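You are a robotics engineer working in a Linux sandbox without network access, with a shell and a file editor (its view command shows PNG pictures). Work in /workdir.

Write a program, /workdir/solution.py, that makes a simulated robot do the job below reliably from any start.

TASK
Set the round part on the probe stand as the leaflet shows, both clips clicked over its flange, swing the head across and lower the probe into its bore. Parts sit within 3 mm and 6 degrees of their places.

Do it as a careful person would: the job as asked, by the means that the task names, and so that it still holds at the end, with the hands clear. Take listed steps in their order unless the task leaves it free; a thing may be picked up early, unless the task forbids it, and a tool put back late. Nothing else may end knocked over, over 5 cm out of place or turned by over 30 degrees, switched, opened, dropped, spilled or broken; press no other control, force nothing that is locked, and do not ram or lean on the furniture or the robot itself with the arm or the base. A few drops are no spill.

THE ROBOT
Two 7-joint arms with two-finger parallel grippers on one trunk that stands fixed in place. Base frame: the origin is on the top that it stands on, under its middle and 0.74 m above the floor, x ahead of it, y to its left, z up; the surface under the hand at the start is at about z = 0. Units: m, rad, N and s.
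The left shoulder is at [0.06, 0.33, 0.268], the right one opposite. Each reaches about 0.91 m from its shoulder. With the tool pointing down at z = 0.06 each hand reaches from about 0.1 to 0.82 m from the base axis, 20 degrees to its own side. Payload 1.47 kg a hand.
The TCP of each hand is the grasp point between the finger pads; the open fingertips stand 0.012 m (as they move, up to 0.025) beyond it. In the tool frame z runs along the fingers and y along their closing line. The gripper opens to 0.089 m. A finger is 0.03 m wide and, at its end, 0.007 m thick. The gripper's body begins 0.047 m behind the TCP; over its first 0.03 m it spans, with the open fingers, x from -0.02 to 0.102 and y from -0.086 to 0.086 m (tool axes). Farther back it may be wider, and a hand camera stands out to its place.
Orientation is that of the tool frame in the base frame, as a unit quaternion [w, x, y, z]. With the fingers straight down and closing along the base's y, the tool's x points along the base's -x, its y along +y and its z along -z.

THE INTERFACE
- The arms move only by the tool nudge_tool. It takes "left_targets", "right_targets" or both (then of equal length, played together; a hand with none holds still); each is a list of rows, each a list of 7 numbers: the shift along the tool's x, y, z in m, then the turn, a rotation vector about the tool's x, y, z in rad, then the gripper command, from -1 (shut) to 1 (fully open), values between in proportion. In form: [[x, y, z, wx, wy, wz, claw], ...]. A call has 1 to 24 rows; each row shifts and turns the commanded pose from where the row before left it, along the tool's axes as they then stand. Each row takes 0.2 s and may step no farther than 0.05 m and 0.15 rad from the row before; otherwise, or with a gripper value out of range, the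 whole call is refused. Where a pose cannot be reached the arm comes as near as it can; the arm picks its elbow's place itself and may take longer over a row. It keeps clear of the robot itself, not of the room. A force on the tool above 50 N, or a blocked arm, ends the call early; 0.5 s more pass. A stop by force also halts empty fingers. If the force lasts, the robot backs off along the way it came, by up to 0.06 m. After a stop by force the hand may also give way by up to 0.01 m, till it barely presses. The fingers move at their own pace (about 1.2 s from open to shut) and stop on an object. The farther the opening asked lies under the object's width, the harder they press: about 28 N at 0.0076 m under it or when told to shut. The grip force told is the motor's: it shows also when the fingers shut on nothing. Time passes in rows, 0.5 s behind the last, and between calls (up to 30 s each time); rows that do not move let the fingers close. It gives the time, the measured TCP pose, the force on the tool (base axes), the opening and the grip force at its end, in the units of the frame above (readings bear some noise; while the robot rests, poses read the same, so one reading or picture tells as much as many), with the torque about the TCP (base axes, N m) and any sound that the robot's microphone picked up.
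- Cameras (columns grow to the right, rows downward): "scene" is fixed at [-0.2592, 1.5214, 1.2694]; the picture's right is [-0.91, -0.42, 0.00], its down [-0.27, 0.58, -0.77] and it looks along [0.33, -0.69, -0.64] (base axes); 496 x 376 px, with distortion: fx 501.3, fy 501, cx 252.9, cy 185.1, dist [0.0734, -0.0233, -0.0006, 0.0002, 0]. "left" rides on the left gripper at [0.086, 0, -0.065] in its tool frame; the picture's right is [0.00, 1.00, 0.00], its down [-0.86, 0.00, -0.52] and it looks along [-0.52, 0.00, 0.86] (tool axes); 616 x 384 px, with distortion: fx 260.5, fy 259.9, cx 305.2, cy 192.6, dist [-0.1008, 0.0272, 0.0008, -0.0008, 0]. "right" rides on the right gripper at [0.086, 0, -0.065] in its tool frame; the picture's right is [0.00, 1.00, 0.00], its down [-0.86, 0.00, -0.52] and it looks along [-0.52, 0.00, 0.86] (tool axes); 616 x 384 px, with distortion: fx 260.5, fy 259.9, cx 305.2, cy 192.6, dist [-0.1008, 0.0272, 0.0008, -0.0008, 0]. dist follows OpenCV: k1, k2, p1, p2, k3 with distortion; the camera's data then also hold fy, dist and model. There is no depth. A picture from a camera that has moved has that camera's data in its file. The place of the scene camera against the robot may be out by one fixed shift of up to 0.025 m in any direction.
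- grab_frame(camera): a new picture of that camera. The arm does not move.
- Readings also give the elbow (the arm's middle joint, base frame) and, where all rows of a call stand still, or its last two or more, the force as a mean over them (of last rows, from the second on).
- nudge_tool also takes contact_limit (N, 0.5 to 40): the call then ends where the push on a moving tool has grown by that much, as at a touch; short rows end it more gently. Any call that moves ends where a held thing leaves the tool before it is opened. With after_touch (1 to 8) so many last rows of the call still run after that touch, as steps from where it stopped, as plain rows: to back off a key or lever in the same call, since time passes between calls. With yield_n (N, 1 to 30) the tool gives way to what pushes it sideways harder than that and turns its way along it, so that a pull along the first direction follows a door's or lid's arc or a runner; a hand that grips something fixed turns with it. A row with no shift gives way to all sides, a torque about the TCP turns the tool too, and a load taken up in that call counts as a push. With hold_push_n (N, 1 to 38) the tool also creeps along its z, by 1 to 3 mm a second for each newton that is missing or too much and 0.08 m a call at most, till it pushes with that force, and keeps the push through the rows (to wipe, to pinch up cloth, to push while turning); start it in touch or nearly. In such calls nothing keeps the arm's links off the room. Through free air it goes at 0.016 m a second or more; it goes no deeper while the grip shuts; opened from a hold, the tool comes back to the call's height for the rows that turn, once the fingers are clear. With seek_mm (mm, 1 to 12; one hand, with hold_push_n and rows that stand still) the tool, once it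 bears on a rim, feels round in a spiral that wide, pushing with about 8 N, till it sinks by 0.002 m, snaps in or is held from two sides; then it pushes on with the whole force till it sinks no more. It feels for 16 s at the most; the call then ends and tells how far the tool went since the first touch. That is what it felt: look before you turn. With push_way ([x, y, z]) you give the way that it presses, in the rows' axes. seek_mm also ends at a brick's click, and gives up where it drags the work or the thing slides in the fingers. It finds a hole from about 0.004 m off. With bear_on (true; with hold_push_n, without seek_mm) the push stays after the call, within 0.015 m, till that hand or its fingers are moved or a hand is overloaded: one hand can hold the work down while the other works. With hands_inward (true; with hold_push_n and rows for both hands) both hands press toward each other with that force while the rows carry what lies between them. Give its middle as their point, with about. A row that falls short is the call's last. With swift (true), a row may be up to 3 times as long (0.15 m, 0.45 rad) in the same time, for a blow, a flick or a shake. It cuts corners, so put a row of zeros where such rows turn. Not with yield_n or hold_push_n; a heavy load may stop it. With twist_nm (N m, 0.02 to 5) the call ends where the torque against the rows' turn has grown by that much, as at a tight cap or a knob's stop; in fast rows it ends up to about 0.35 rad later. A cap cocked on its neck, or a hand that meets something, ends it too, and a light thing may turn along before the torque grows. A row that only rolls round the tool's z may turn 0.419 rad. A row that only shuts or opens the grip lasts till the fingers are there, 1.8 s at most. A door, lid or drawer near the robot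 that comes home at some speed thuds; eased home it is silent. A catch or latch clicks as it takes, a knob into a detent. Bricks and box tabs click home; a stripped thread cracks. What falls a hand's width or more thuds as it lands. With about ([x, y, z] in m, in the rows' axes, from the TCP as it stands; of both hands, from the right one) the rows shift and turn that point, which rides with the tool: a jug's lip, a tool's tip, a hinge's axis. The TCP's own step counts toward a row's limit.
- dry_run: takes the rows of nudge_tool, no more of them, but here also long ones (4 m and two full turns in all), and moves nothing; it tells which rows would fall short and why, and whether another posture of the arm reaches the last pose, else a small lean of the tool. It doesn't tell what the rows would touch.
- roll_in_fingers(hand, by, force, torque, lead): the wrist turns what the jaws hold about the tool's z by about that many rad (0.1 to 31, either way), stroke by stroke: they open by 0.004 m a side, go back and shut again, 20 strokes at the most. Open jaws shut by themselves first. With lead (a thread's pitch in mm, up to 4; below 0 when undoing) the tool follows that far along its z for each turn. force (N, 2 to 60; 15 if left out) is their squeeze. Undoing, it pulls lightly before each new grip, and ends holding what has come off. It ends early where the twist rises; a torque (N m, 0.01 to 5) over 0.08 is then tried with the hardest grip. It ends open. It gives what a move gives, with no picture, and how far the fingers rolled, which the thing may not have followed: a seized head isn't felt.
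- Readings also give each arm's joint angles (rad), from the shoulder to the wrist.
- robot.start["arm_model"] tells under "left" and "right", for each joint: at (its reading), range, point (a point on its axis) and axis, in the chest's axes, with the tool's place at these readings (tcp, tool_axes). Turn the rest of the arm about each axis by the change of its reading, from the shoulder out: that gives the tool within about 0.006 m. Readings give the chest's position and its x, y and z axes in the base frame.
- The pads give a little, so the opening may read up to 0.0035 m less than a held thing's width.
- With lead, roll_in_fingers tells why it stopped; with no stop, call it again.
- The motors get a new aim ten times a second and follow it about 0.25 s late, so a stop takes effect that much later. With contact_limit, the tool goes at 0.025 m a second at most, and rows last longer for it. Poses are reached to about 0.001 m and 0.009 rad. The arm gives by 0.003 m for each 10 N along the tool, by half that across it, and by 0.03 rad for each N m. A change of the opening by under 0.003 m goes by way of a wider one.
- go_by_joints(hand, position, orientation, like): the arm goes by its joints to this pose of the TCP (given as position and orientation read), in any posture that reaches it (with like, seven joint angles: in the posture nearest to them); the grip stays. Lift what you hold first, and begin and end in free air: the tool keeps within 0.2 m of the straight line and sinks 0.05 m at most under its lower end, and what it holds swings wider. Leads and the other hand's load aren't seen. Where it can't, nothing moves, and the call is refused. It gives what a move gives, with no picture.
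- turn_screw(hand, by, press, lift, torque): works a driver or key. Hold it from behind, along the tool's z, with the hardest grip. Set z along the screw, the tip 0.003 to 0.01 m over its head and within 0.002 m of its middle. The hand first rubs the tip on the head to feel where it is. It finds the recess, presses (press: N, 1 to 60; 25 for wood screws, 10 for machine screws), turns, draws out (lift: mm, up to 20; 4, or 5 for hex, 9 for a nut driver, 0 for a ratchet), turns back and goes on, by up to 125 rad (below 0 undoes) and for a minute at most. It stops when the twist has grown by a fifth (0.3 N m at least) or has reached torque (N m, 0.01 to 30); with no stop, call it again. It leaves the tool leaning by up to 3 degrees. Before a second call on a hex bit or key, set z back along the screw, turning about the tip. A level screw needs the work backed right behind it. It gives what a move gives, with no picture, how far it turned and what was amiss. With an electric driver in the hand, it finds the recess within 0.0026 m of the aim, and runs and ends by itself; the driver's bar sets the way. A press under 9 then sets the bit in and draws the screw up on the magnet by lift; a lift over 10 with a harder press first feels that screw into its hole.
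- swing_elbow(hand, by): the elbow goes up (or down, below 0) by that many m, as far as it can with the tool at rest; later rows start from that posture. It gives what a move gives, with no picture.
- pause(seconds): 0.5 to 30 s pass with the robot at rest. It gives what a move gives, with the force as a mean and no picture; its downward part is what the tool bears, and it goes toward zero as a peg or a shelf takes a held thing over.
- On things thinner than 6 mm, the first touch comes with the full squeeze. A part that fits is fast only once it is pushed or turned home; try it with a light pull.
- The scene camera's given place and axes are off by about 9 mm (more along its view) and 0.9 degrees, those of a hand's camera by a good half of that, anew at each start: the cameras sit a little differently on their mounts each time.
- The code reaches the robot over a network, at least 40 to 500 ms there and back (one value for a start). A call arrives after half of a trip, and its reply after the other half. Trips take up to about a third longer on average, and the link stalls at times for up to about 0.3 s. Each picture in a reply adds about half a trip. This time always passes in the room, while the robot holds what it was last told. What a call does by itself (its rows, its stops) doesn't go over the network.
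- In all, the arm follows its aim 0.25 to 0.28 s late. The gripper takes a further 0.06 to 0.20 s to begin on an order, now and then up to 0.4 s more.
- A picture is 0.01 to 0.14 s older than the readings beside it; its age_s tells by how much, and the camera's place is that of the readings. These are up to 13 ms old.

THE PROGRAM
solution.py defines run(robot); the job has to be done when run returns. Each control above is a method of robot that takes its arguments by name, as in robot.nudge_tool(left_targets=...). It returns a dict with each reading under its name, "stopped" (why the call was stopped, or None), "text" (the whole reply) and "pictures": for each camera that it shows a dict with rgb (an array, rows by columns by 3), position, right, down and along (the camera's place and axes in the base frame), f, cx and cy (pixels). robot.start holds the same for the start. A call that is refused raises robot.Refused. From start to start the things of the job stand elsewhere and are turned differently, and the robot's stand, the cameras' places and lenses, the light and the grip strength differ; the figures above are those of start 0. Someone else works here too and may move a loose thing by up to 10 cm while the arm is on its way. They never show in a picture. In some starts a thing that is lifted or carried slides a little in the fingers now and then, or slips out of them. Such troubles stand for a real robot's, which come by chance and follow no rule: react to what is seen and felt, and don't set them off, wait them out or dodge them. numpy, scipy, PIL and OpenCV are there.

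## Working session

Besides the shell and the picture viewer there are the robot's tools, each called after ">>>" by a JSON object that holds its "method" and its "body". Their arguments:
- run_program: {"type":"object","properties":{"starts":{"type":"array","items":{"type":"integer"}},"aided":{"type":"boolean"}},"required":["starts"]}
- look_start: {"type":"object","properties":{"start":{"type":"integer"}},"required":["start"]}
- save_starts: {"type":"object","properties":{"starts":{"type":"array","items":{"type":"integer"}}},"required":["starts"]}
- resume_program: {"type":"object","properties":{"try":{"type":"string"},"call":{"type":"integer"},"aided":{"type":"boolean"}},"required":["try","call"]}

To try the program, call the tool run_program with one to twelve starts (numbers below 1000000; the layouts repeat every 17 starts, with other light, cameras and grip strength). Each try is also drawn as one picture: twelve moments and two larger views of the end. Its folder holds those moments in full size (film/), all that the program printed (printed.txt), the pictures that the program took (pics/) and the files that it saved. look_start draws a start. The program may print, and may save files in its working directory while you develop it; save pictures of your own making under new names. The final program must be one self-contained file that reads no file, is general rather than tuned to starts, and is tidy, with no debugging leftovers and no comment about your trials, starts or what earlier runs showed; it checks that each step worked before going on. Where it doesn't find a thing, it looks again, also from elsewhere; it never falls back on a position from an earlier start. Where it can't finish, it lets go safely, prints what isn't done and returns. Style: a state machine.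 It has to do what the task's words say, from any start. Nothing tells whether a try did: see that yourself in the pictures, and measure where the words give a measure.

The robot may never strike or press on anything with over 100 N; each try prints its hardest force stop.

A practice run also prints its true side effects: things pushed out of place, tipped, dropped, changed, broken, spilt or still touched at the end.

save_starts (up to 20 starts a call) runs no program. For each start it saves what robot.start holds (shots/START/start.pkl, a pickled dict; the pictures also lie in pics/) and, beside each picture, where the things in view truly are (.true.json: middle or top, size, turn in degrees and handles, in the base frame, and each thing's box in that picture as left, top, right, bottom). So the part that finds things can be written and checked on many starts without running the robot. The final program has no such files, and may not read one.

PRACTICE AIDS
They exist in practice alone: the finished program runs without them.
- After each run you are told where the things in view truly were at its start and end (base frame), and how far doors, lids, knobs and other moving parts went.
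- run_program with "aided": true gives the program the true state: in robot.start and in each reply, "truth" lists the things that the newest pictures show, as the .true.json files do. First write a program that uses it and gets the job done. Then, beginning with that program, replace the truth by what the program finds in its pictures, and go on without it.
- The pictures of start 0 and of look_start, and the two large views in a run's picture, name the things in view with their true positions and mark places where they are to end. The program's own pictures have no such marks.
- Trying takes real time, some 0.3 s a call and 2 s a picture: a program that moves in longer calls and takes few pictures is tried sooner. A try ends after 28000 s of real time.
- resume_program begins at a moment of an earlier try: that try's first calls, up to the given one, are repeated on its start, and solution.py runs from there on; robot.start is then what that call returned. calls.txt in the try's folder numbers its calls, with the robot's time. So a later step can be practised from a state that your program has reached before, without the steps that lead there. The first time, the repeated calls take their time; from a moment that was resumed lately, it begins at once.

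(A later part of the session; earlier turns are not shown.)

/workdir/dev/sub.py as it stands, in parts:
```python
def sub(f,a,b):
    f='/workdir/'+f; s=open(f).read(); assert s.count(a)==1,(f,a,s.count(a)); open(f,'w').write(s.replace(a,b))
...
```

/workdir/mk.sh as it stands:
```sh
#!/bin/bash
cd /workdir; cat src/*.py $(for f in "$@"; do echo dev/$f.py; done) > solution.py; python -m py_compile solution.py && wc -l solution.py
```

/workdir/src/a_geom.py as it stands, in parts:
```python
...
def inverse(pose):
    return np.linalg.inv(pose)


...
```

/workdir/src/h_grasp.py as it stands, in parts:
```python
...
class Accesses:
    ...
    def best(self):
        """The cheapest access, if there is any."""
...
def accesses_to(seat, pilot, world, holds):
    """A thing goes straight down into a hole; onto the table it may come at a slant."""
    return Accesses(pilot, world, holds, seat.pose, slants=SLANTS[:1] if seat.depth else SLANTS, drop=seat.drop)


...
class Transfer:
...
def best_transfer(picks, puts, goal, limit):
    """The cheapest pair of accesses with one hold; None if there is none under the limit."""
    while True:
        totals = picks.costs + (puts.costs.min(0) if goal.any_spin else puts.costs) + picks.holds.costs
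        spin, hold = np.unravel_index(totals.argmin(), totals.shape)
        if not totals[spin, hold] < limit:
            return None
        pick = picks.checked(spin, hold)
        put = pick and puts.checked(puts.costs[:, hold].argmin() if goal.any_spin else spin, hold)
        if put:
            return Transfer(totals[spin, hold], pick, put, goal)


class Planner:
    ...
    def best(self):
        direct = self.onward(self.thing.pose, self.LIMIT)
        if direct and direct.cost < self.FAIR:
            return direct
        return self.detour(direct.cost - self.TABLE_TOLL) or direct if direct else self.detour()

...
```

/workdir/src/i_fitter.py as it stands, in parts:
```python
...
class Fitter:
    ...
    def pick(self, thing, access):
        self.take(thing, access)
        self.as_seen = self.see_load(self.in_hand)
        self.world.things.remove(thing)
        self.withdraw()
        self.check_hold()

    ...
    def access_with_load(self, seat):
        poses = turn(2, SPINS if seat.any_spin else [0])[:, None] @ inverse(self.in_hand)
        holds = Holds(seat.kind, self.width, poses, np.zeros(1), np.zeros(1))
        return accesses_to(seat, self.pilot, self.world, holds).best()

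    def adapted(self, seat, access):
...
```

```bash
cd /workdir && cat src/j_job.py; cat dev/hook.py dev/trace.py dev/off.py lg dev/sub.py
```

```text
# ---------------------------------------------------------------- the job

class Job:
    """The state machine: each state is a method that returns the next one."""

    LOOSE = (GLASS, PIN, PART, CLIP)
    PATIENCE = 10           # setbacks that one step may take

    def __init__(self, robot):
        self.arm, self.other_arm = Arm(robot, "left"), Arm(robot, "right")
        self.world = World(self.arm.kinematics.base)
        self.pilot = Pilot(self.arm, self.world)
        self.lookout = Lookout(robot, self.pilot)
        self.fitter = Fitter(self.pilot, self.lookout)
        self.stand = self.head = None
        self.seats, self.setbacks, self.searches, self.is_done = [], 0, 0, False
        self.seat = self.target = self.transfer = self.origin = self.last_seen = None

    def run(self, state=None):
        state = state or self.get_ready
        while state:
            try:
                state = self.step(state)
            except Setback as setback:
                print(f"setback: {setback}")
                self.setbacks += 1
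                state = self.recover if self.setbacks < self.PATIENCE + 4 else None
        self.report()

    def step(self, state):
        return state()

    def report(self):
        if self.is_done:
            print("done: the part is clipped to the stand and the probe is in its bore")
            return
        left = [f"setting {seat.name}" for seat in self.seats if not seat.thing] if self.seats else ["finding the stand"]
        print("not done: " + ", ".join(left + ["swinging the head across and lowering the probe"]))

    # ------------------------------------------------------------ what is known

    def loose(self, kind):
        seated = [seat.thing for seat in self.seats]
        return [thing for thing in self.world.things if thing.kind is kind and thing not in seated]

    def head_pose(self, angle, lowered=0.0):
        return self.stand.pose @ COLUMN @ turn(2, angle) @ shift(0, 0, -lowered)

    def head_state(self):
        """How far the head is swung, and how far lowered."""
        state = difference(self.head_pose(0), self.head.pose)
        return state[5], -state[2]

    def take_stock(self, pictures, centre, radius, kinds=LOOSE):
        """Bring the known things up to date with what new pictures show within a circle; returns those seen."""
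        seen = []
        for kind in kinds:
            seated = [seat.thing for seat in self.seats if seat.thing and seat.kind is kind]
            if len(seated) == kind.count:
                continue
            found = [thing for thing in find(kind, pictures, centre, radius, kind.count)
                     if not any(thing.overlaps(other) for other in seated)]
            kept = []
            for old in self.loose(kind):
                self.world.things.remove(old)
                same = [thing for thing in found if length(thing.middle - old.middle) < 0.02]
                if same:
                    same[0].troubles = old.troubles
                elif not is_gone(old, pictures):
                    kept.append(old)
            self.world.things += sorted(found + kept, key=lambda t: -t.quality)[:kind.count - len(seated)]
            seen += found
        self.world.update_clutter(pictures)
        return [thing for thing in seen if thing in self.world.things]

    # ------------------------------------------------------------ states: looking

    def get_ready(self):
        """Raise both hands and park the one that is not needed."""
        for arm in (self.other_arm, self.arm):
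            arm.slide(shift(0, 0, 0.38 - arm.pose[2, 3]) @ arm.pose, 0.045)
        kinematics = self.other_arm.kinematics
        options = kinematics.postures(shift(0.25, -0.62, 0.4) @ turn(2, 1.5) @ turn(1, np.pi))
        costs = 0.1 * np.abs(options - self.other_arm.joints).sum(1) - 3 * kinematics.frames(options)[:, 2, 2, 3]
        self.other_arm.jump(options[costs.argmin()])
        return self.find_stand

    def find_stand(self):
        """Look over the table from above, then round the stage, which also shows how the camera sits on its mount."""
        far = [self.lookout.look(np.array([[x, y, 0.3]]), 0.14, lean=0, yaw=0)
               for x, y in ((0.14, 0.72), (0.25, 0.48), (0.16, 0.12), (0.4, 0.2))]
        self.lookout.camera.learn_table(far)
        found = find(STAND, far, np.array([0.25, 0.4, 0]), 0.5)
        if not found:
            raise Setback("the stand is not to be seen")
        stand = found[0]
        head = Thing(HEAD, stand.pose @ COLUMN)
        self.world.things[2:] = [stand, head]
        self.world.update_clutter(far)
        near = self.lookout.look_round(apply(stand.pose, rings((45, 42, 6))), 4, 0.19)
        stand.pose = calibrated(stand.pose, near, far)
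        head.pose = stand.pose @ COLUMN
        self.stand, self.head, self.seats = stand, head, leaflet(stand.pose)
        self.world.clutter = Clutter()
        self.world.update_clutter(far + near)
        pictures = far + near + [
            self.lookout.look(apply(stand.pose, lattice([80, 150], [100, 160], [10])), 0.28, lean=45 * DEG),
            self.lookout.look(apply(stand.pose, lattice([80, 170], [-90, -200], [10])), 0.3, lean=20 * DEG)]
        self.take_stock(pictures, apply(stand.pose, [0, -0.08, 0]), 0.36, (HOLDER, *self.LOOSE))
        return self.choose

    def choose(self):
        """The leaflet's next step, and a thing for it; one that lies in the seat already comes first."""
        self.seat = next((seat for seat in self.seats if seat.thing is None), None)
        if self.seat is None:
            return self.swing
        things = self.loose(self.seat.kind)
        if not things:
            return self.search
        self.target = min(things, key=lambda thing: thing.troubles - 0.5 * thing.is_upright - 0.3 * thing.quality
                          - 20 * (length(thing.middle - self.seat.pose[:3, 3]) < 0.035))
        return self.inspect if self.target.is_upright else self.inspect_holder

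    def search(self):
        """Look for a missing thing where it was last seen, then all round the stand."""
        centre, pictures = apply(self.stand.pose, [0, -0.08, 0]), []
        if self.searches == 0 and self.last_seen is not None:
            centre = self.last_seen * [1, 1, 0]
            pictures = self.lookout.look_round(centre + rings((70, 10, 6)), 3, 0.26)
        else:
            for spot in apply(self.stand.pose @ turn(2, self.searches), rings((160, 10, 5))):
                with contextlib.suppress(NoWay):
                    pictures += self.lookout.look_round(spot + rings((70, 0, 6)), 2, 0.3)
        self.searches += 1
        self.take_stock(pictures, centre, 0.2 if len(pictures) <= 3 else 0.46)
        if not self.loose(self.seat.kind):
            raise Setback(f"no {self.seat.kind.name} is to be seen")
        return self.choose

    def inspect_holder(self):
        """A thing that lies may have to be stood up in the holder, so its holes must be known well."""
        for holder in self.loose(HOLDER):
            pictures = self.lookout.look_round(apply(holder.pose, rings((45, 20, 6))), 3, 0.2, without=[holder])
            seen = rated(HOLDER, fit(HOLDER, holder.pose, pictures, (8, 5), np.diag([4 * MM, 4 * MM, 0, 0, 0, 4 * DEG])), pictures)
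            if seen.quality > 0.4:
                holder.pose = seen.pose
            else:
                self.take_stock(pictures, holder.middle, 0.14, (HOLDER,))
        return self.inspect

    def inspect(self):
        """Close-ups of the chosen thing and its neighbours."""
        thing, pictures = self.target, []
        self.last_seen = thing.middle
        thing.troubles += 1
        for count in (3, 2):
            points = apply(thing.pose, thing.kind.shape.core[::3])
            pictures += self.lookout.look_round(points, count, without=[thing], earlier=pictures)
            seen = [other for other in self.take_stock(pictures, thing.middle, 0.07) if other.kind is thing.kind]
            if seen:
                thing = self.target = min(seen, key=lambda other: length(other.middle - thing.middle))
                if thing.quality > 0.5 and length(thing.middle - points.mean(0)) < 0.035:
                    return self.plan
            elif thing not in self.world.things:
                break
        if seen and thing.quality > 0.35:
            return self.plan
        self.world.things = self.world.altered([thing]).things
        self.searches = 0
        raise Setback(f"the {thing.kind.name} is not where it was")

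    # ------------------------------------------------------------ states: setting a thing

    def transfer_with(self, head_pose):
        """The best move for the chosen thing; one that is not yet due is only taken out of the way."""
        thing, pilot = self.target, Pilot(self.arm, self.world.altered([self.head], [Thing(HEAD, head_pose)]))
        seat = next(seat for seat in self.seats if seat.kind is thing.kind and not seat.thing)
        for play in (4 * MM, 2.5 * MM):
            planner = Planner(pilot, thing, seat, play)
            transfer = planner.best() if seat is self.seat else planner.detour()
            if transfer:
                return transfer
        return None

    def plan(self):
        """Find a hold that gets the thing on; failing that, make room for the fingers."""
        thing, self.transfer = self.target, self.transfer_with(self.head.pose)
        if self.transfer:
            return self.pick
        is_parked = self.head_state()[0] < ASIDE / 2
        if length((thing.middle - apply(self.head.pose, KNOB.at))[:2]) < 0.14 or not is_parked:
            if self.transfer_with(self.head_pose(ASIDE if is_parked else PARKED)):
                self.setbacks += 1
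                self.turn_head(ASIDE if is_parked else PARKED)
                return self.inspect
        neighbours = [other for kind in self.LOOSE for other in self.loose(kind)
                      if other is not thing and length(other.middle - thing.middle) < 0.08]
        if neighbours and self.setbacks < self.PATIENCE:
            self.setbacks += 1
            self.target = min(neighbours, key=lambda other: length(other.middle - thing.middle) + 0.03 * other.troubles)
            return self.inspect
        raise Setback(f"the fingers cannot get at the {thing.kind.name}")

    def pick(self):
        thing = self.target
        height = apply(thing.pose, thing.kind.shape.vertices)[:, 2].min()
        self.origin = Seat("its place", thing.kind, thing.pose, PEG_LENGTH * (thing.is_upright and height > 4 * MM), any_spin=False)
        self.fitter.pick(thing, self.transfer.pick)
        return self.put

    def put(self):
        goal = self.transfer.goal
        self.last_seen = goal.pose[:3, 3]
        self.fitter.put(goal, self.transfer.put)
        if goal is self.seat:
            return self.check
        self.setbacks += 0.5
        return self.inspect if self.target.kind is self.seat.kind and self.setbacks < self.PATIENCE else self.recover

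    def check(self):
        """See that the thing sits as the leaflet shows."""
        thing, seat, pictures = self.target, self.seat, []
        for count in (3, 2):
            pictures += self.lookout.look_round(apply(seat.pose, seat.kind.shape.core[::3]), count, without=[thing], earlier=pictures)
            seen = rated(seat.kind, seat.pose, pictures)
            self.seen = seen
            if seen.quality > 0.4 and seat.is_met_by(seen.pose):
                thing.pose, seat.thing, self.setbacks, self.searches = seat.pose, thing, 0, 0
                self.world.snags.clear()
                self.fitter.attempt = None
                return self.choose if self.head_state()[0] < ASIDE / 2 else self.park
        if seen.quality > 0.35:
            thing.pose = seen.pose
        raise Setback(f"{seat.name} does not sit as it should")

    # ------------------------------------------------------------ states: the head

    def see_head(self):
        knob = apply(self.head.pose, KNOB.vertices[32::8])
        seen = find_head(self.head_pose(0), self.lookout.look_round(knob, 2, 0.2, without=[self.head]))
        self.seen = seen
        if seen.quality < 0.4:
            raise Setback("the head is not to be made out")
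        self.head.pose = seen.pose

    def turn_head(self, angle):
        """Swing the head by its knob; at either end it is led against its stop."""
        self.see_head()
        start, lowered = self.head_state()
        beyond = {PARKED: -0.5 * DEG, ACROSS: 1.5 * DEG}.get(angle, 0)
        self.fitter.move_head(self.head, np.array([self.head_pose(a, lowered) for a in np.linspace(start, angle + beyond, 25)]))
        if abs(self.head_state()[0] - angle) > 3 * DEG:
            raise Setback("the head does not swing all the way")

    def park(self):
        self.turn_head(PARKED)
        return self.choose

    def swing(self):
        if abs(self.head_state()[0] - ACROSS) > 1.5 * DEG:
            self.turn_head(ACROSS)
        return self.lower

    def lower(self):
        """Push the head down the column to its stop, which brings the probe into the bore."""
        self.see_head()
        angle, lowered = self.head_state()
        if abs(angle - ACROSS) > 2 * DEG:
            raise Setback("the probe is not over the bore")
        self.head.pose = self.head_pose(ACROSS, lowered)
        self.fitter.move_head(self.head, np.array([self.head_pose(ACROSS, z) for z in np.linspace(lowered, STROKE + 4 * MM, 25)]))
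        return self.finish

    def finish(self):
        """With the hand clear, see that the head has stayed across and down."""
        self.see_head()
        angle, lowered = self.head_state()
        if abs(angle - ACROSS) > 2 * DEG or lowered < STROKE - 4 * MM:
            raise Setback("the head is not across and down")
        self.is_done = True
        return None

    # ------------------------------------------------------------ states: after a setback

    def recover(self):
        """Get the hand empty and clear, and go on from what is then known."""
        fitter = self.fitter
        if fitter.attempt:
            self.world.snags.append(fitter.attempt.grip)
        is_lost = fitter.thing and not fitter.has_hold and fitter.thing is not self.head
        if is_lost:
            self.world.things = self.world.altered([fitter.thing]).things
            self.last_seen, self.searches, fitter.thing = fitter.held_pose[:3, 3], 0, None
        if fitter.thing and fitter.thing is not self.head:
            self.put_back()
        elif fitter.access:
            fitter.let_go()
        fitter.attempt = None
        if self.setbacks >= self.PATIENCE:
            return None
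        return self.search if is_lost else self.choose if self.stand else self.find_stand

    def put_back(self):
        """Return the held thing to where it was taken from, or else set it down where the hand is."""
        fitter = self.fitter
        if fitter.access:
            fitter.withdraw()
        try:
            fitter.put(self.origin, self.transfer.pick)
        except NoWay:
            self.last_seen, self.searches = fitter.held_pose[:3, 3], 0
            fitter.set_down()


def run(robot):
    Job(robot).run()


# ---- development hook
import pickle,time
np.set_printoptions(precision=3,suppress=True,linewidth=190)
DESC=1
def describe(t):
    R=t.pose[:3,:3]; return f"{t.kind.name} q{t.quality:.2f} mid {(t.middle*1e3).round(1)} tilt {np.arccos(R[2,2].clip(-1,1))/DEG:.1f} axis {heading(R[:,2])/DEG:.0f} x {heading(R[:,0])/DEG:.0f}/{np.arcsin(R[2,0].clip(-1,1))/DEG:.0f}"
class Proxy:
    def __init__(s,robot):
        s._r=robot; s.start=robot.start; s.state=robot.start; s.n=0; s.calls=0; s.log=open('log.txt','w'); s.truth=robot.start.get('truth')
    def __getattr__(s,name):
        f=getattr(s._r,name)
        if name=='Refused': return f
        def call(**kw):
            try: r=f(**kw); s.calls+=1
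            except s._r.Refused as e: print(s.calls,name,'REFUSED',e,np.round(kw.get('like',0),2),file=s.log); raise
            if name=='grab_frame':
                p=dict(r['pictures'][kw['camera']]); p['rgb']=cv2.imencode('.png',p['rgb'][:,:,::-1])[1]; s.truth=r.get('truth')
                pickle.dump(dict(pic=p,state={k:v for k,v in s.state.items() if k not in('pictures','truth')},truth=r.get('truth')),open(f'v{s.n:03d}.pkl','wb')); print(f'{s.calls} PIC v{s.n:03d}',file=s.log); s.n+=1
            elif 'left_position' in r:
                s.state=r; notes=[l for l in r['text'].split('\n') if l and not re.match(r't:|right|chest|left joints|left_(position|orientation|contact_force|torque|finger_gap|gripper_force|joint angles|elbow|mean force)',l)]
                if name=='go_by_joints' and kw['hand']=='left':
                    dq=np.abs(np.array(kw['like'])-r['left_joint angles']).max(); notes.append(np.round(r['left_joint angles'],1))
                    if dq>0.2: notes+=['POSTURE',np.round(kw['like'],1)]
                rows=kw.get('left_targets'); what=name if rows is None else f"nudge{len(rows)} {(np.sum(rows,0)[:3]*1e3).round(1)} c{rows[-1][6]:.2f} "+str({k:(np.round(v,2).tolist()) for k,v in kw.items() if k!='left_targets'} or '')
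                print(s.calls,f"t{r['t']}",what,'->',(np.array(r['left_position'])*1e3).round(1),'F',r['left_contact_force'],'gap',round(r['left_finger_gap']*1e3,1),r['left_gripper_force'],*[n.replace('(left hand): the force on the tool changed by as much as was asked; the commanded pose now lies on the row\'s line, as far along as the tool got','touch') if isinstance(n,str) else n for n in notes],file=s.log)
            s.log.flush(); return r
        return call
    def note(s,*a): print('#',*[round(float(x),2) if isinstance(x,np.floating) else x for x in a],file=s.log); s.log.flush()

KINDS={k.name:k for k in (STAND,HEAD,HOLDER,GLASS,PART,PIN,CLIP)}
MMDEG=np.array([1e3]*3+[1/DEG]*3)
lean=lambda a: round(np.arccos(-a.grip[2,2].clip(-1,1))/DEG)
_see=Fitter.see_load
def _see_load(s,guess):
    out=_see(s,guess); m=shift(s.thing.kind.shape.middle); d=out@m; g=guess@m
    s.lookout.robot.note('load',((d[:3,3]-g[:3,3])*1e3).round(1),(g[:3,:3]@difference(g,d)[3:]/DEG).round(1)); return out
Fitter.see_load=_see_load
_wi=Fitter.work_in
def _work_in(s,seat):
    h=lambda: round((s.arm.pose[2,3]-s.access.grip[2,3])*1e3,1); h0=h()
    try: _wi(s,seat)
    finally: s.lookout.robot.note('height',h0,'->',h(),'off',((s.arm.pose[:2,3]-s.access.grip[:2,3])*1e3).round(1))
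Fitter.work_in=_work_in
class TracedJob(Job):
    def step(s,state):
        r=s.lookout.robot; t0=time.process_time(); name=state.__name__
        if name in('choose','inspect','plan','swing','lower','check') and s.stand and not s.fitter.thing: s.save(name)
        r.note('STATE',name,'call',r.calls); s.seen=None
        try: nxt=state()
        except Setback as e: r.note('SETBACK',e); raise
        finally:
            if s.seen and name=='check': m=shift(s.seat.kind.shape.middle); r.note('check',s.seat.name,round(s.seen.quality,2),(difference(s.seat.pose@m,s.seen.pose@m)*MMDEG).round(1))
            elif s.seen: r.note('head',round(s.seen.quality,2),(difference(s.head_pose(0),s.seen.pose)*MMDEG).round(1)[[5,2]],'now',(np.array(s.head_state())*[1/DEG,1e3]).round(1))
            if time.process_time()-t0>15: r.note('cpu',round(time.process_time()-t0))
        if name in('find_stand','search'):
            r.note('cam',(difference(np.eye(4),s.lookout.camera.correction)*1e3).round(1),'stand',(s.stand.pose[:3,3]*1e3).round(1))
            for t in s.world.things[4:]: r.note('   ',describe(t))
        if name in('inspect',): r.note('   ',describe(s.target))
        if name=='inspect_holder': r.note('   ',*map(describe,s.loose(HOLDER)))
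        if name=='plan' and s.transfer: t=s.transfer; r.note('plan',t.goal.name,(t.goal.pose[:2,3]*1e3).round(),round(t.cost,1),'lean',lean(t.pick),lean(t.put),'width',round(t.pick.width*1e3,1),'lift',(t.pick.lift*1e3).round(),'at',(inverse(t.pick.hold)[:3,3]*1e3).round(1))
        return nxt
    def save(s,name):
        c=s.lookout.camera; T=s.world.things; ix=lambda t:T.index(t) if t in T else None
        pickle.dump(dict(state=name,cam=(c.correction,c.gains,c.table_green),things=[(t.kind.name,t.pose,t.quality,t.troubles) for t in T[2:]],heights=s.world.clutter.heights.astype(np.float32),
            seats=[ix(x.thing) for x in s.seats],target=ix(s.target),joints=s.arm.joints,opening=s.arm.opening,last_seen=s.last_seen,start=s.start),open(f's{s.lookout.robot.calls:03d}.pkl','wb'))
    def restore(s,d):
        c=s.lookout.camera; c.correction,c.gains,c.table_green=d['cam']; T=s.world.things
        T+=[Thing(KINDS[n],p,q,k) for n,p,q,k in d['things']]; s.world.clutter.heights=d['heights']; s.world.clutter.rebuild()
        s.stand,s.head=T[2:4]; s.seats=leaflet(s.stand.pose)
        for x,k in zip(s.seats,d['seats']): x.thing=T[k] if k else None
        s.target=T[d['target']] if d['target'] else None; s.seat=next((x for x in s.seats if not x.thing),None); s.arm.opening=d['opening']; s.last_seen=d['last_seen']
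        return getattr(s,d['state'])
def begin(robot,resume=None):
    d=None
    if resume:
        d=pickle.load(open(f'/workdir/runs/{resume[0]}/s{resume[1]:03d}.pkl','rb'))
        robot.start={**d['start'],**{k:v for k,v in robot.start.items() if k!='pictures'}}
    p=Proxy(robot); job=TracedJob(p)
    job.start={k:v for k,v in robot.start.items() if k!='pictures'}; job.start['pictures']={'left':{**robot.start['pictures']['left'],'rgb':np.zeros(robot.start['pictures']['left']['rgb'].shape[:2]+(0,),np.uint8)}}
    if d: p.calls=resume[1]
    return job,(job.restore(d) if d else None)
RESUME=None
def run(robot):
    t0=time.time(); job,state=begin(robot,RESUME); job.run(state); print('real',round(time.time()-t0),'cpu',round(time.process_time()),'seated',sum(x.thing is not None for x in job.seats))
exec(open('/workdir/dev/load.py').read())
_d=describe
exec(open('/workdir/dev/trace.py').read())
class Fake:
    class Refused(Exception): pass
    calls=0
    def note(s,*a): print('#',*[round(float(x),2) if isinstance(x,np.floating) else x for x in a])
def offline(run,call):
    d=pickle.load(open(f'/workdir/runs/{run}/s{call:03d}.pkl','rb')); r=Fake(); r.start=dict(d['start'])
    job=TracedJob(r); job.restore(d); setq(job,d['joints']); return job
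def setq(job,q):
    T=KIN.frames(q)[0,6]; job.arm.reply={**job.arm.reply,'left_joint angles':q,'left_position':T[:3,3],'left_orientation':np.roll(Rotation.from_matrix(T[:3,:3]).as_quat(),1)}
def pics(run,ks,job): return load([f'/workdir/runs/{run}/v{k:03d}.pkl' for k in ks],job.lookout.camera)
def last(run,i=-1): return int(sorted(glob.glob(f'/workdir/runs/{run}/s[0-9]*.pkl'))[i][-7:-4])
SURVEYS=[r.split('/')[-1] for r in sorted(glob.glob('/workdir/runs/02[12]_*')) if glob.glob(r+'/s0*.pkl')]
def truthof(P,name):
    L={}
    for p in P:
        for t in (p.truth['things'] if isinstance(p.truth,dict) else p.truth or []):
            if t['name']==name: L[tuple(np.round(t['centre'][:2],2))]=t
    return list(L.values())
def layout(k):
    d=pickle.load(open(f'/workdir/lay/s{k:03d}.pkl','rb')); r=Fake(); r.start=dict(d['start'])
    job=TracedJob(r); job.restore(d); setq(job,np.array([-.5,-.5,.1,2.2,0,1.4,1.])); return job
LAYOUTS=[int(f[-7:-4]) for f in sorted(glob.glob('/workdir/lay/s*.pkl'))]
#!/bin/bash
# compact log: lg run [from] [to]
sed 's/stopped in row . (left hand): it sank and bears again, or is held from two sides; the commanded pose is now the measured one/SANK/; s/.push_way.: \[[^]]*\]//; s/go_by_joints/go/; s/.contact_limit.: /lim/; s/the left tool went since the first touch/went/; s/  */ /g' /workdir/runs/$1*/log.txt | awk -v a=${2:-0} -v b=${3:-99999} '$1+0>0{c=$1+0} c>=a&&c<=b' | cut -c1-${W:-260}
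def sub(f,a,b):
    f='/workdir/'+f; s=open(f).read(); assert s.count(a)==1,(f,a,s.count(a)); open(f,'w').write(s.replace(a,b))
def between(f,a,b,new):
    f='/workdir/'+f; s=open(f).read(); i=s.index(a); j=s.index(b,i); open(f,'w').write(s[:i]+new+s[j:])
```

```bash
cd /workdir && cat > t.py <<'EOF'
exec(open('/workdir/dev/sub.py').read())
sub('src/h_grasp.py',"return Transfer(totals[spin, hold], pick, put, goal)","return Transfer(totals[spin, hold], pick, replace(put, hold=pick.hold), goal)")
sub('src/i_fitter.py',"""        return accesses_to(seat, self.pilot, self.world, holds).best()
""","""        access = accesses_to(seat, self.pilot, self.world, holds).best()
        return access and replace(access, hold=inverse(self.in_hand))
""")
EOF
python t.py; ./mk.sh hook trace; cat dev/load.py dev/show.py dev/held.py; ls runs | tail -12; W=220 ./lg 026_start39 | tail -90
```

```text
2045 solution.py
import glob,pickle,time,sys
for _f in sorted(glob.glob('/workdir/src/*.py')): exec(compile(open(_f).read(),_f,'exec'))
np.set_printoptions(precision=3,suppress=True,linewidth=190)
S0=_S=pickle.load(open('/workdir/shots/0/start.pkl','rb'))
KIN=Kinematics(_S['arm_model']['left'],_S['chest position'])
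def load(files,camera=None):
    out=[]
    for f in files:
        d=pickle.load(open(f,"rb"))
        if d["pic"]["rgb"].ndim<3: d["pic"]["rgb"]=cv2.imdecode(d["pic"]["rgb"],1)[:,:,::-1].copy()
        st=d['state']; camera=camera or Camera(d['pic'])
        T=shift(st['left_position']); T[:3,:3]=Rotation.from_quat(np.roll(st['left_orientation'],-1)).as_matrix()
        fs=finger_spheres(st['left_finger_gap']); c,r=KIN.link_spheres(KIN.frames(np.array(st['left_joint angles'])))
        p=Picture(camera,d['pic'],np.vstack([np.c_[apply(T,fs[:,:3]),fs[:,3]],np.c_[c[0],r]])); p.name=f.split('/')[-1][:-4]; p.tool=T; p.truth=d.get('truth'); p.state=st; out.append(p)
    return out
def describe(t):
    R=t.pose[:3,:3]; return f"{t.kind.name} q{t.quality:.2f} mid {(t.middle*1e3).round(1)} tilt {np.arccos(R[2,2].clip(-1,1))/DEG:.1f} axis {heading(R[:,2])/DEG:.0f} x {heading(R[:,0])/DEG:.0f}/{np.arcsin(R[2,0].clip(-1,1))/DEG:.0f}"
def draw(p,things,scale=2,around=None,half=50):
    im=cv2.resize(p.rgb[:,:,::-1].astype(np.uint8),None,fx=scale,fy=scale,interpolation=cv2.INTER_CUBIC)
    for t in things:
        pts,n,seen,ok=p.edges(t.kind,t.pose,2.5)
        for uv,o in zip(p.project(apply(t.pose,pts)),ok): cv2.circle(im,tuple(((uv+.5)*scale*16-8).astype(int).tolist()),12,(255,255,0) if o else (255,0,255),-1,cv2.LINE_AA,4)
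    if around is not None:
        c=((p.project(around).clip(-999,1999)+.5)*scale).astype(int); h=half*scale
        im=cv2.getRectSubPix(im,(2*h,2*h),(float(c[0]),float(c[1])))
    return im
def sheet(ims,n,out='/workdir/pics/a.png'):
    h=max(i.shape[0] for i in ims);w=max(i.shape[1] for i in ims)
    ims=[cv2.copyMakeBorder(i,0,h-i.shape[0],0,w-i.shape[1],0) for i in ims]
    while len(ims)%n: ims.append(ims[0]*0)
    cv2.imwrite(out,np.vstack([np.hstack(ims[i:i+n]) for i in range(0,len(ims),n)]))
def loadrun(run):
    P=load(sorted(glob.glob(f'/workdir/runs/{run}/v*.pkl'))); cam=P[0].camera; cam.learn_table(P[:4])
    cam.correction,sp=pickle.load(open(f'/workdir/runs/{run}/calib.pkl','rb')); return P,Thing(STAND,sp)
import sys; exec(open('/workdir/dev/load.py').read())
run=sys.argv[1]; n=int(sys.argv[2]); ims=[]
for k in sys.argv[3:]:
    d=pickle.load(open(f'/workdir/runs/{run}/v{int(k):03d}.pkl','rb')); im=cv2.imdecode(d['pic']['rgb'],1); cv2.putText(im,k,(5,20),0,0.7,(0,0,255),2); ims.append(im)
sheet(ims,n)
import sys; exec(open('/workdir/dev/load.py').read())
n=int(sys.argv[1]); ims=[]
for k in sys.argv[2:]:
    if '_' in k: run=k; continue
    d=pickle.load(open(f'/workdir/runs/{run}/v{int(k):03d}.pkl','rb')); im=cv2.imdecode(d['pic']['rgb'],1)
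    im=cv2.resize(im[170:370,225:385],None,fx=1.3,fy=1.3,interpolation=cv2.INTER_CUBIC)
    cv2.putText(im,run[-2:]+':'+k,(5,20),0,0.6,(0,0,255),2); ims.append(im)
sheet(ims,n)
022_start32
022_start33
023_start36
023_start38
023_start39
023_start43
024_start4
025_start4
026_start38
026_start39
026_start40
026_start43
# SETBACK no glass insert is to be seen
# cpu 34
# STATE recover call 126
# STATE choose call 126
# STATE search call 126
127 t312.2 go -> [251.7 494.9 268.7] F [0.1, 0.9, -0.2] gap 88.9 0.0 stops so far: 2 [-0.4 -0.7 -0.2 2.5 -0.1 1.5 -0. ]
128 t313.5 go -> [245.5 491.2 219.4] F [-0.9, -0.3, -0.8] gap 88.9 0.2 stops so far: 2 [-0.4 -0.7 -0.2 2.6 -0.1 1.4 -0. ]
129 PIC v035
130 t318.2 go -> [ 49.5 503. 161.7] F [0.1, -0.5, 0.1] gap 88.9 0.0 stops so far: 2 [-1.8 -0.4 -0.5 2.7 0.3 1.5 -2.6]
131 PIC v036
132 t322.4 go -> [182.7 432.9 162.1] F [-0.2, -0.6, -0.3] gap 88.9 0.1 stops so far: 2 [ 0.3 -0.4 -1.2 2.5 -0.1 1.7 -2.7]
133 PIC v037
134 t325.4 go -> [221.6 500.6 444.8] F [0.4, 0.3, -0.7] gap 88.9 0.1 stops so far: 2 [ 0.6 -0.3 -1.3 1.6 0.1 2.5 -2.6]
135 t328.7 go -> [182.2 166.6 161.6] F [0.6, -0.1, 0.2] gap 88.9 0.1 stops so far: 2 [ 2.6 -0.7 -1.5 2.3 -0.4 1.8 -2.6]
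136 PIC v038
137 t332.1 go -> [145.8 111.5 297. ] F [0.2, 0.5, -0.4] gap 88.9 0.0 stops so far: 2 [ 1.5 -0.8 -0.1 2.5 -0.2 1.5 -1.2]
138 PIC v039
139 t335.4 go -> [319.6 110.7 297. ] F [0.3, 0.4, 0.2] gap 88.9 0.0 stops so far: 2 [ 0.7 -0.3 -0. 2.2 0. 1.5 0.2]
140 PIC v040
141 t338.7 go -> [389.6 186.6 218.8] F [0.6, 0.9, 0.1] gap 88.9 0.0 stops so far: 2 [ 0.6 -0.3 -0.1 2.4 -0.2 1.1 -1.2]
142 PIC v041
143 t341.3 go -> [355.9 211.9 218.5] F [0.5, 0.7, 0.8] gap 88.9 0.2 stops so far: 2 [ 0.6 -0.6 -0.1 2.6 -0.2 1. -2. ]
144 PIC v042
145 t343.8 go -> [409.2 259.9 269.7] F [0.0, 0.4, 1.0] gap 88.9 0.0 stops so far: 2 [ 0.6 -0.4 -0.4 2.3 -0.2 1.3 -1.4]
146 t346.2 go -> [481.6 426.5 297.5] F [-0.1, -1.3, -0.1] gap 88.9 0.1 stops so far: 2 [ 0.7 -0. -0.9 1.8 -0.1 1.5 -0.2]
147 PIC v043
148 t349.9 go -> [332.3 513. 296.5] F [-0.1, 1.1, -0.1] gap 88.9 0.0 stops so far: 2 [-0.5 -0.5 -0.2 2.3 0.1 1.3 1.4]
149 PIC v044
# SETBACK no glass insert is to be seen
# cpu 34
# STATE recover call 149
# STATE choose call 149
# STATE search call 149
150 t382.8 go -> [324. 242.1 286.8] F [0.2, -0.7, 0.1] gap 88.9 0.1 stops so far: 2 [-0.7 -0.4 0.9 2.1 0.2 1.8 2.2]
151 t384.5 go -> [214.2 232.1 161.9] F [-0.8, 0.9, -0.3] gap 88.9 0.2 stops so far: 2 [-0.8 -0.6 1.4 2.4 0.2 1.7 2.6]
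152 PIC v045
153 t387.0 go -> [263.9 326.3 346.7] F [0.4, -0.5, -0.4] gap 88.9 0.1 stops so far: 2 [-1.3 -0.6 1.1 2. 0.1 2.2 2.5]
154 t389.6 go -> [145.4 489.3 162.2] F [-0.2, -1.5, -0.1] gap 88.9 0.1 stops so far: 2 [-2.7 -0.7 1.4 2.4 0.4 1.8 2.7]
155 PIC v046
156 t393.1 go -> [250.6 400.8 270.9] F [-0.4, -0.5, 0.3] gap 88.9 0.0 stops so far: 2 [-1.4 -0.7 0.9 2.3 0.2 1.9 1.5]
157 t396.9 go -> [143.9 87.4 297.1] F [-0.9, 0.7, -1.2] gap 88.9 0.0 stops so far: 2 [ 0.9 -0.7 0.3 2.4 0.1 1.5 -1. ]
158 PIC v047
159 t400.4 go -> [294.1 174.7 297.3] F [1.0, -1.0, 0.6] gap 88.9 0.0 stops so far: 2 [ 0.5 -0.6 0. 2.3 0.1 1.5 0.5]
160 PIC v048
161 t402.7 go -> [465.9 257.7 296.1] F [-0.2, 1.0, -0.6] gap 88.9 0.2 stops so far: 2 [ 0.2 -0.1 -0.1 2. 0.1 1.4 0.6]
162 PIC v049
163 t406.1 go -> [378.8 106.3 296.8] F [-0.3, -1.3, 0.9] gap 88.9 0.1 stops so far: 2 [ 0.5 -0.2 0.1 2.1 -0.1 1.4 -0.9]
164 PIC v050
165 t409.1 go -> [475.8 321. 297.1] F [0.8, -0.5, 0.6] gap 88.9 0.1 stops so far: 2 [-0. -0.1 0.1 2. -0.1 1.4 -0.7]
166 PIC v051
167 t413.3 go -> [431.5 489.3 297. ] F [0.6, -0.4, -0.4] gap 88.9 0.0 stops so far: 2 [-0.4 -0.2 -0.1 2. 0.1 1.4 0.8]
168 PIC v052
169 t416.9 go -> [236.3 321.9 312.4] F [1.1, 1.9, -0.4] gap 88.9 0.1 stops so far: 2 [ 0.8 -0.7 0.1 2.5 -0.5 2. 2.4]
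170 t418.5 go -> [236.5 322. 161.9] F [0.2, 0.3, 0.1] gap 88.9 0.1 stops so far: 2 [ 0.8 -0.5 0.1 2.8 -0.5 1.5 2.6]
171 PIC v053
172 t421.1 go -> [236.6 321.8 441.8] F [-0.1, 0.0, -0.3] gap 88.9 0.0 stops so far: 2 [ 0.7 -0.6 0.2 2.2 -0.6 2.2 2.1]
173 t424.0 go -> [209.1 523.3 218.9] F [-0.2, -0.2, -1.0] gap 88.9 0.0 stops so far: 2 [-0.8 -0.8 -0.2 2.7 -0. 1.3 1.2]
174 PIC v054
# SETBACK no glass insert is to be seen
# cpu 34
# STATE recover call 174
# STATE choose call 174
# STATE search call 174
175 t455.7 go -> [207.6 528.1 251.7] F [-1.2, -0.3, 0.3] gap 88.9 0.1 stops so far: 2 [-0.8 -0.8 -0.2 2.6 -0. 1.4 1.2]
176 t458.2 go -> [259.7 195.9 297.4] F [0.5, 0.3, -0.5] gap 88.9 0.0 stops so far: 2 [ 0.4 -0.7 0.1 2.4 0.1 1.6 0.4]
177 PIC v055
178 t461.2 go -> [109.6 109.7 297.3] F [0.1, 0.1, 0.0] gap 88.9 0.1 stops so far: 2 [ 1.3 -0.8 0.1 2.5 -0. 1.6 -0.7]
179 PIC v056
180 t463.7 go -> [276.7 110.1 297.1] F [0.0, 0.5, -0.7] gap 88.9 0.1 stops so far: 2 [ 1. -0.6 -0.1 2.4 -0.2 1.4 -1.4]
181 PIC v057
182 t467.2 go -> [443.5 155.5 297.2] F [0.2, -0.1, 0.2] gap 88.9 0.2 stops so far: 2 [ 0.7 -0.1 -0.3 1.9 0. 1.5 0.2]
183 PIC v058
184 t470.1 go -> [516.7 379.8 297.3] F [0.6, -0.7, -0.5] gap 88.9 0.1 stops so far: 2 [ 0.4 0.1 -0.5 1.7 0.1 1.5 0.1]
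185 PIC v059
186 t475.3 go -> [332.9 304.3 296.5] F [0.6, 0.0, -0.1] gap 88.9 0.1 stops so far: 2 [ 0.4 -0.8 -0.2 2.5 -0.2 1.3 -2.3]
187 PIC v060
188 t477.5 go -> [358.8 401.5 357.2] F [0.6, 0.1, 0.5] gap 88.9 0.1 stops so far: 2 [ 0.1 -0.5 -0.3 2.1 -0. 1.6 -2.4]
189 t479.3 go -> [248.9 582.3 195.9] F [-0.2, 1.4, 0.4] gap 88.9 0.0 stops so far: 2 [-0.4 -0.1 -0.8 2.3 0.3 1.5 -2.6]
190 PIC v061
191 t481.6 go -> [292. 504.6 296.1] F [0.1, 0.1, -0.6] gap 88.9 0.0 stops so far: 2 [-0.3 -0.4 -0.5 2.2 0.1 1.6 -2.1]
192 t483.5 go -> [303.7 380.4 297.2] F [-0.3, -0.5, 0.8] gap 88.9 0.0 stops so far: 2 [-0.1 -0.8 0. 2.5 -0.1 1.5 -1.4]
193 PIC v062
194 t486.8 go -> [ 39.8 512.6 162.1] F [0.2, -0.6, -0.1] gap 88.9 0.0 stops so far: 2 [-0.5 -0.5 -1.4 2.5 -0.1 1.6 -2.6]
195 PIC v063
196 t490.4 go -> [208.2 450. 245.8] F [0.3, 0.0, 0.8] gap 88.9 0.1 stops so far: 2 [-0.2 -0.7 -0.5 2.5 -0.1 1.7 -1. ]
197 t492.3 go -> [213.8 379.6 203.1] F [0.2, 0.4, 0.3] gap 88.9 0.0 stops so far: 2 [-0.3 -0.8 0.1 2.7 -0. 1.6 -0.2]
198 PIC v064
# SETBACK no glass insert is to be seen
# cpu 35
# STATE recover call 198
```

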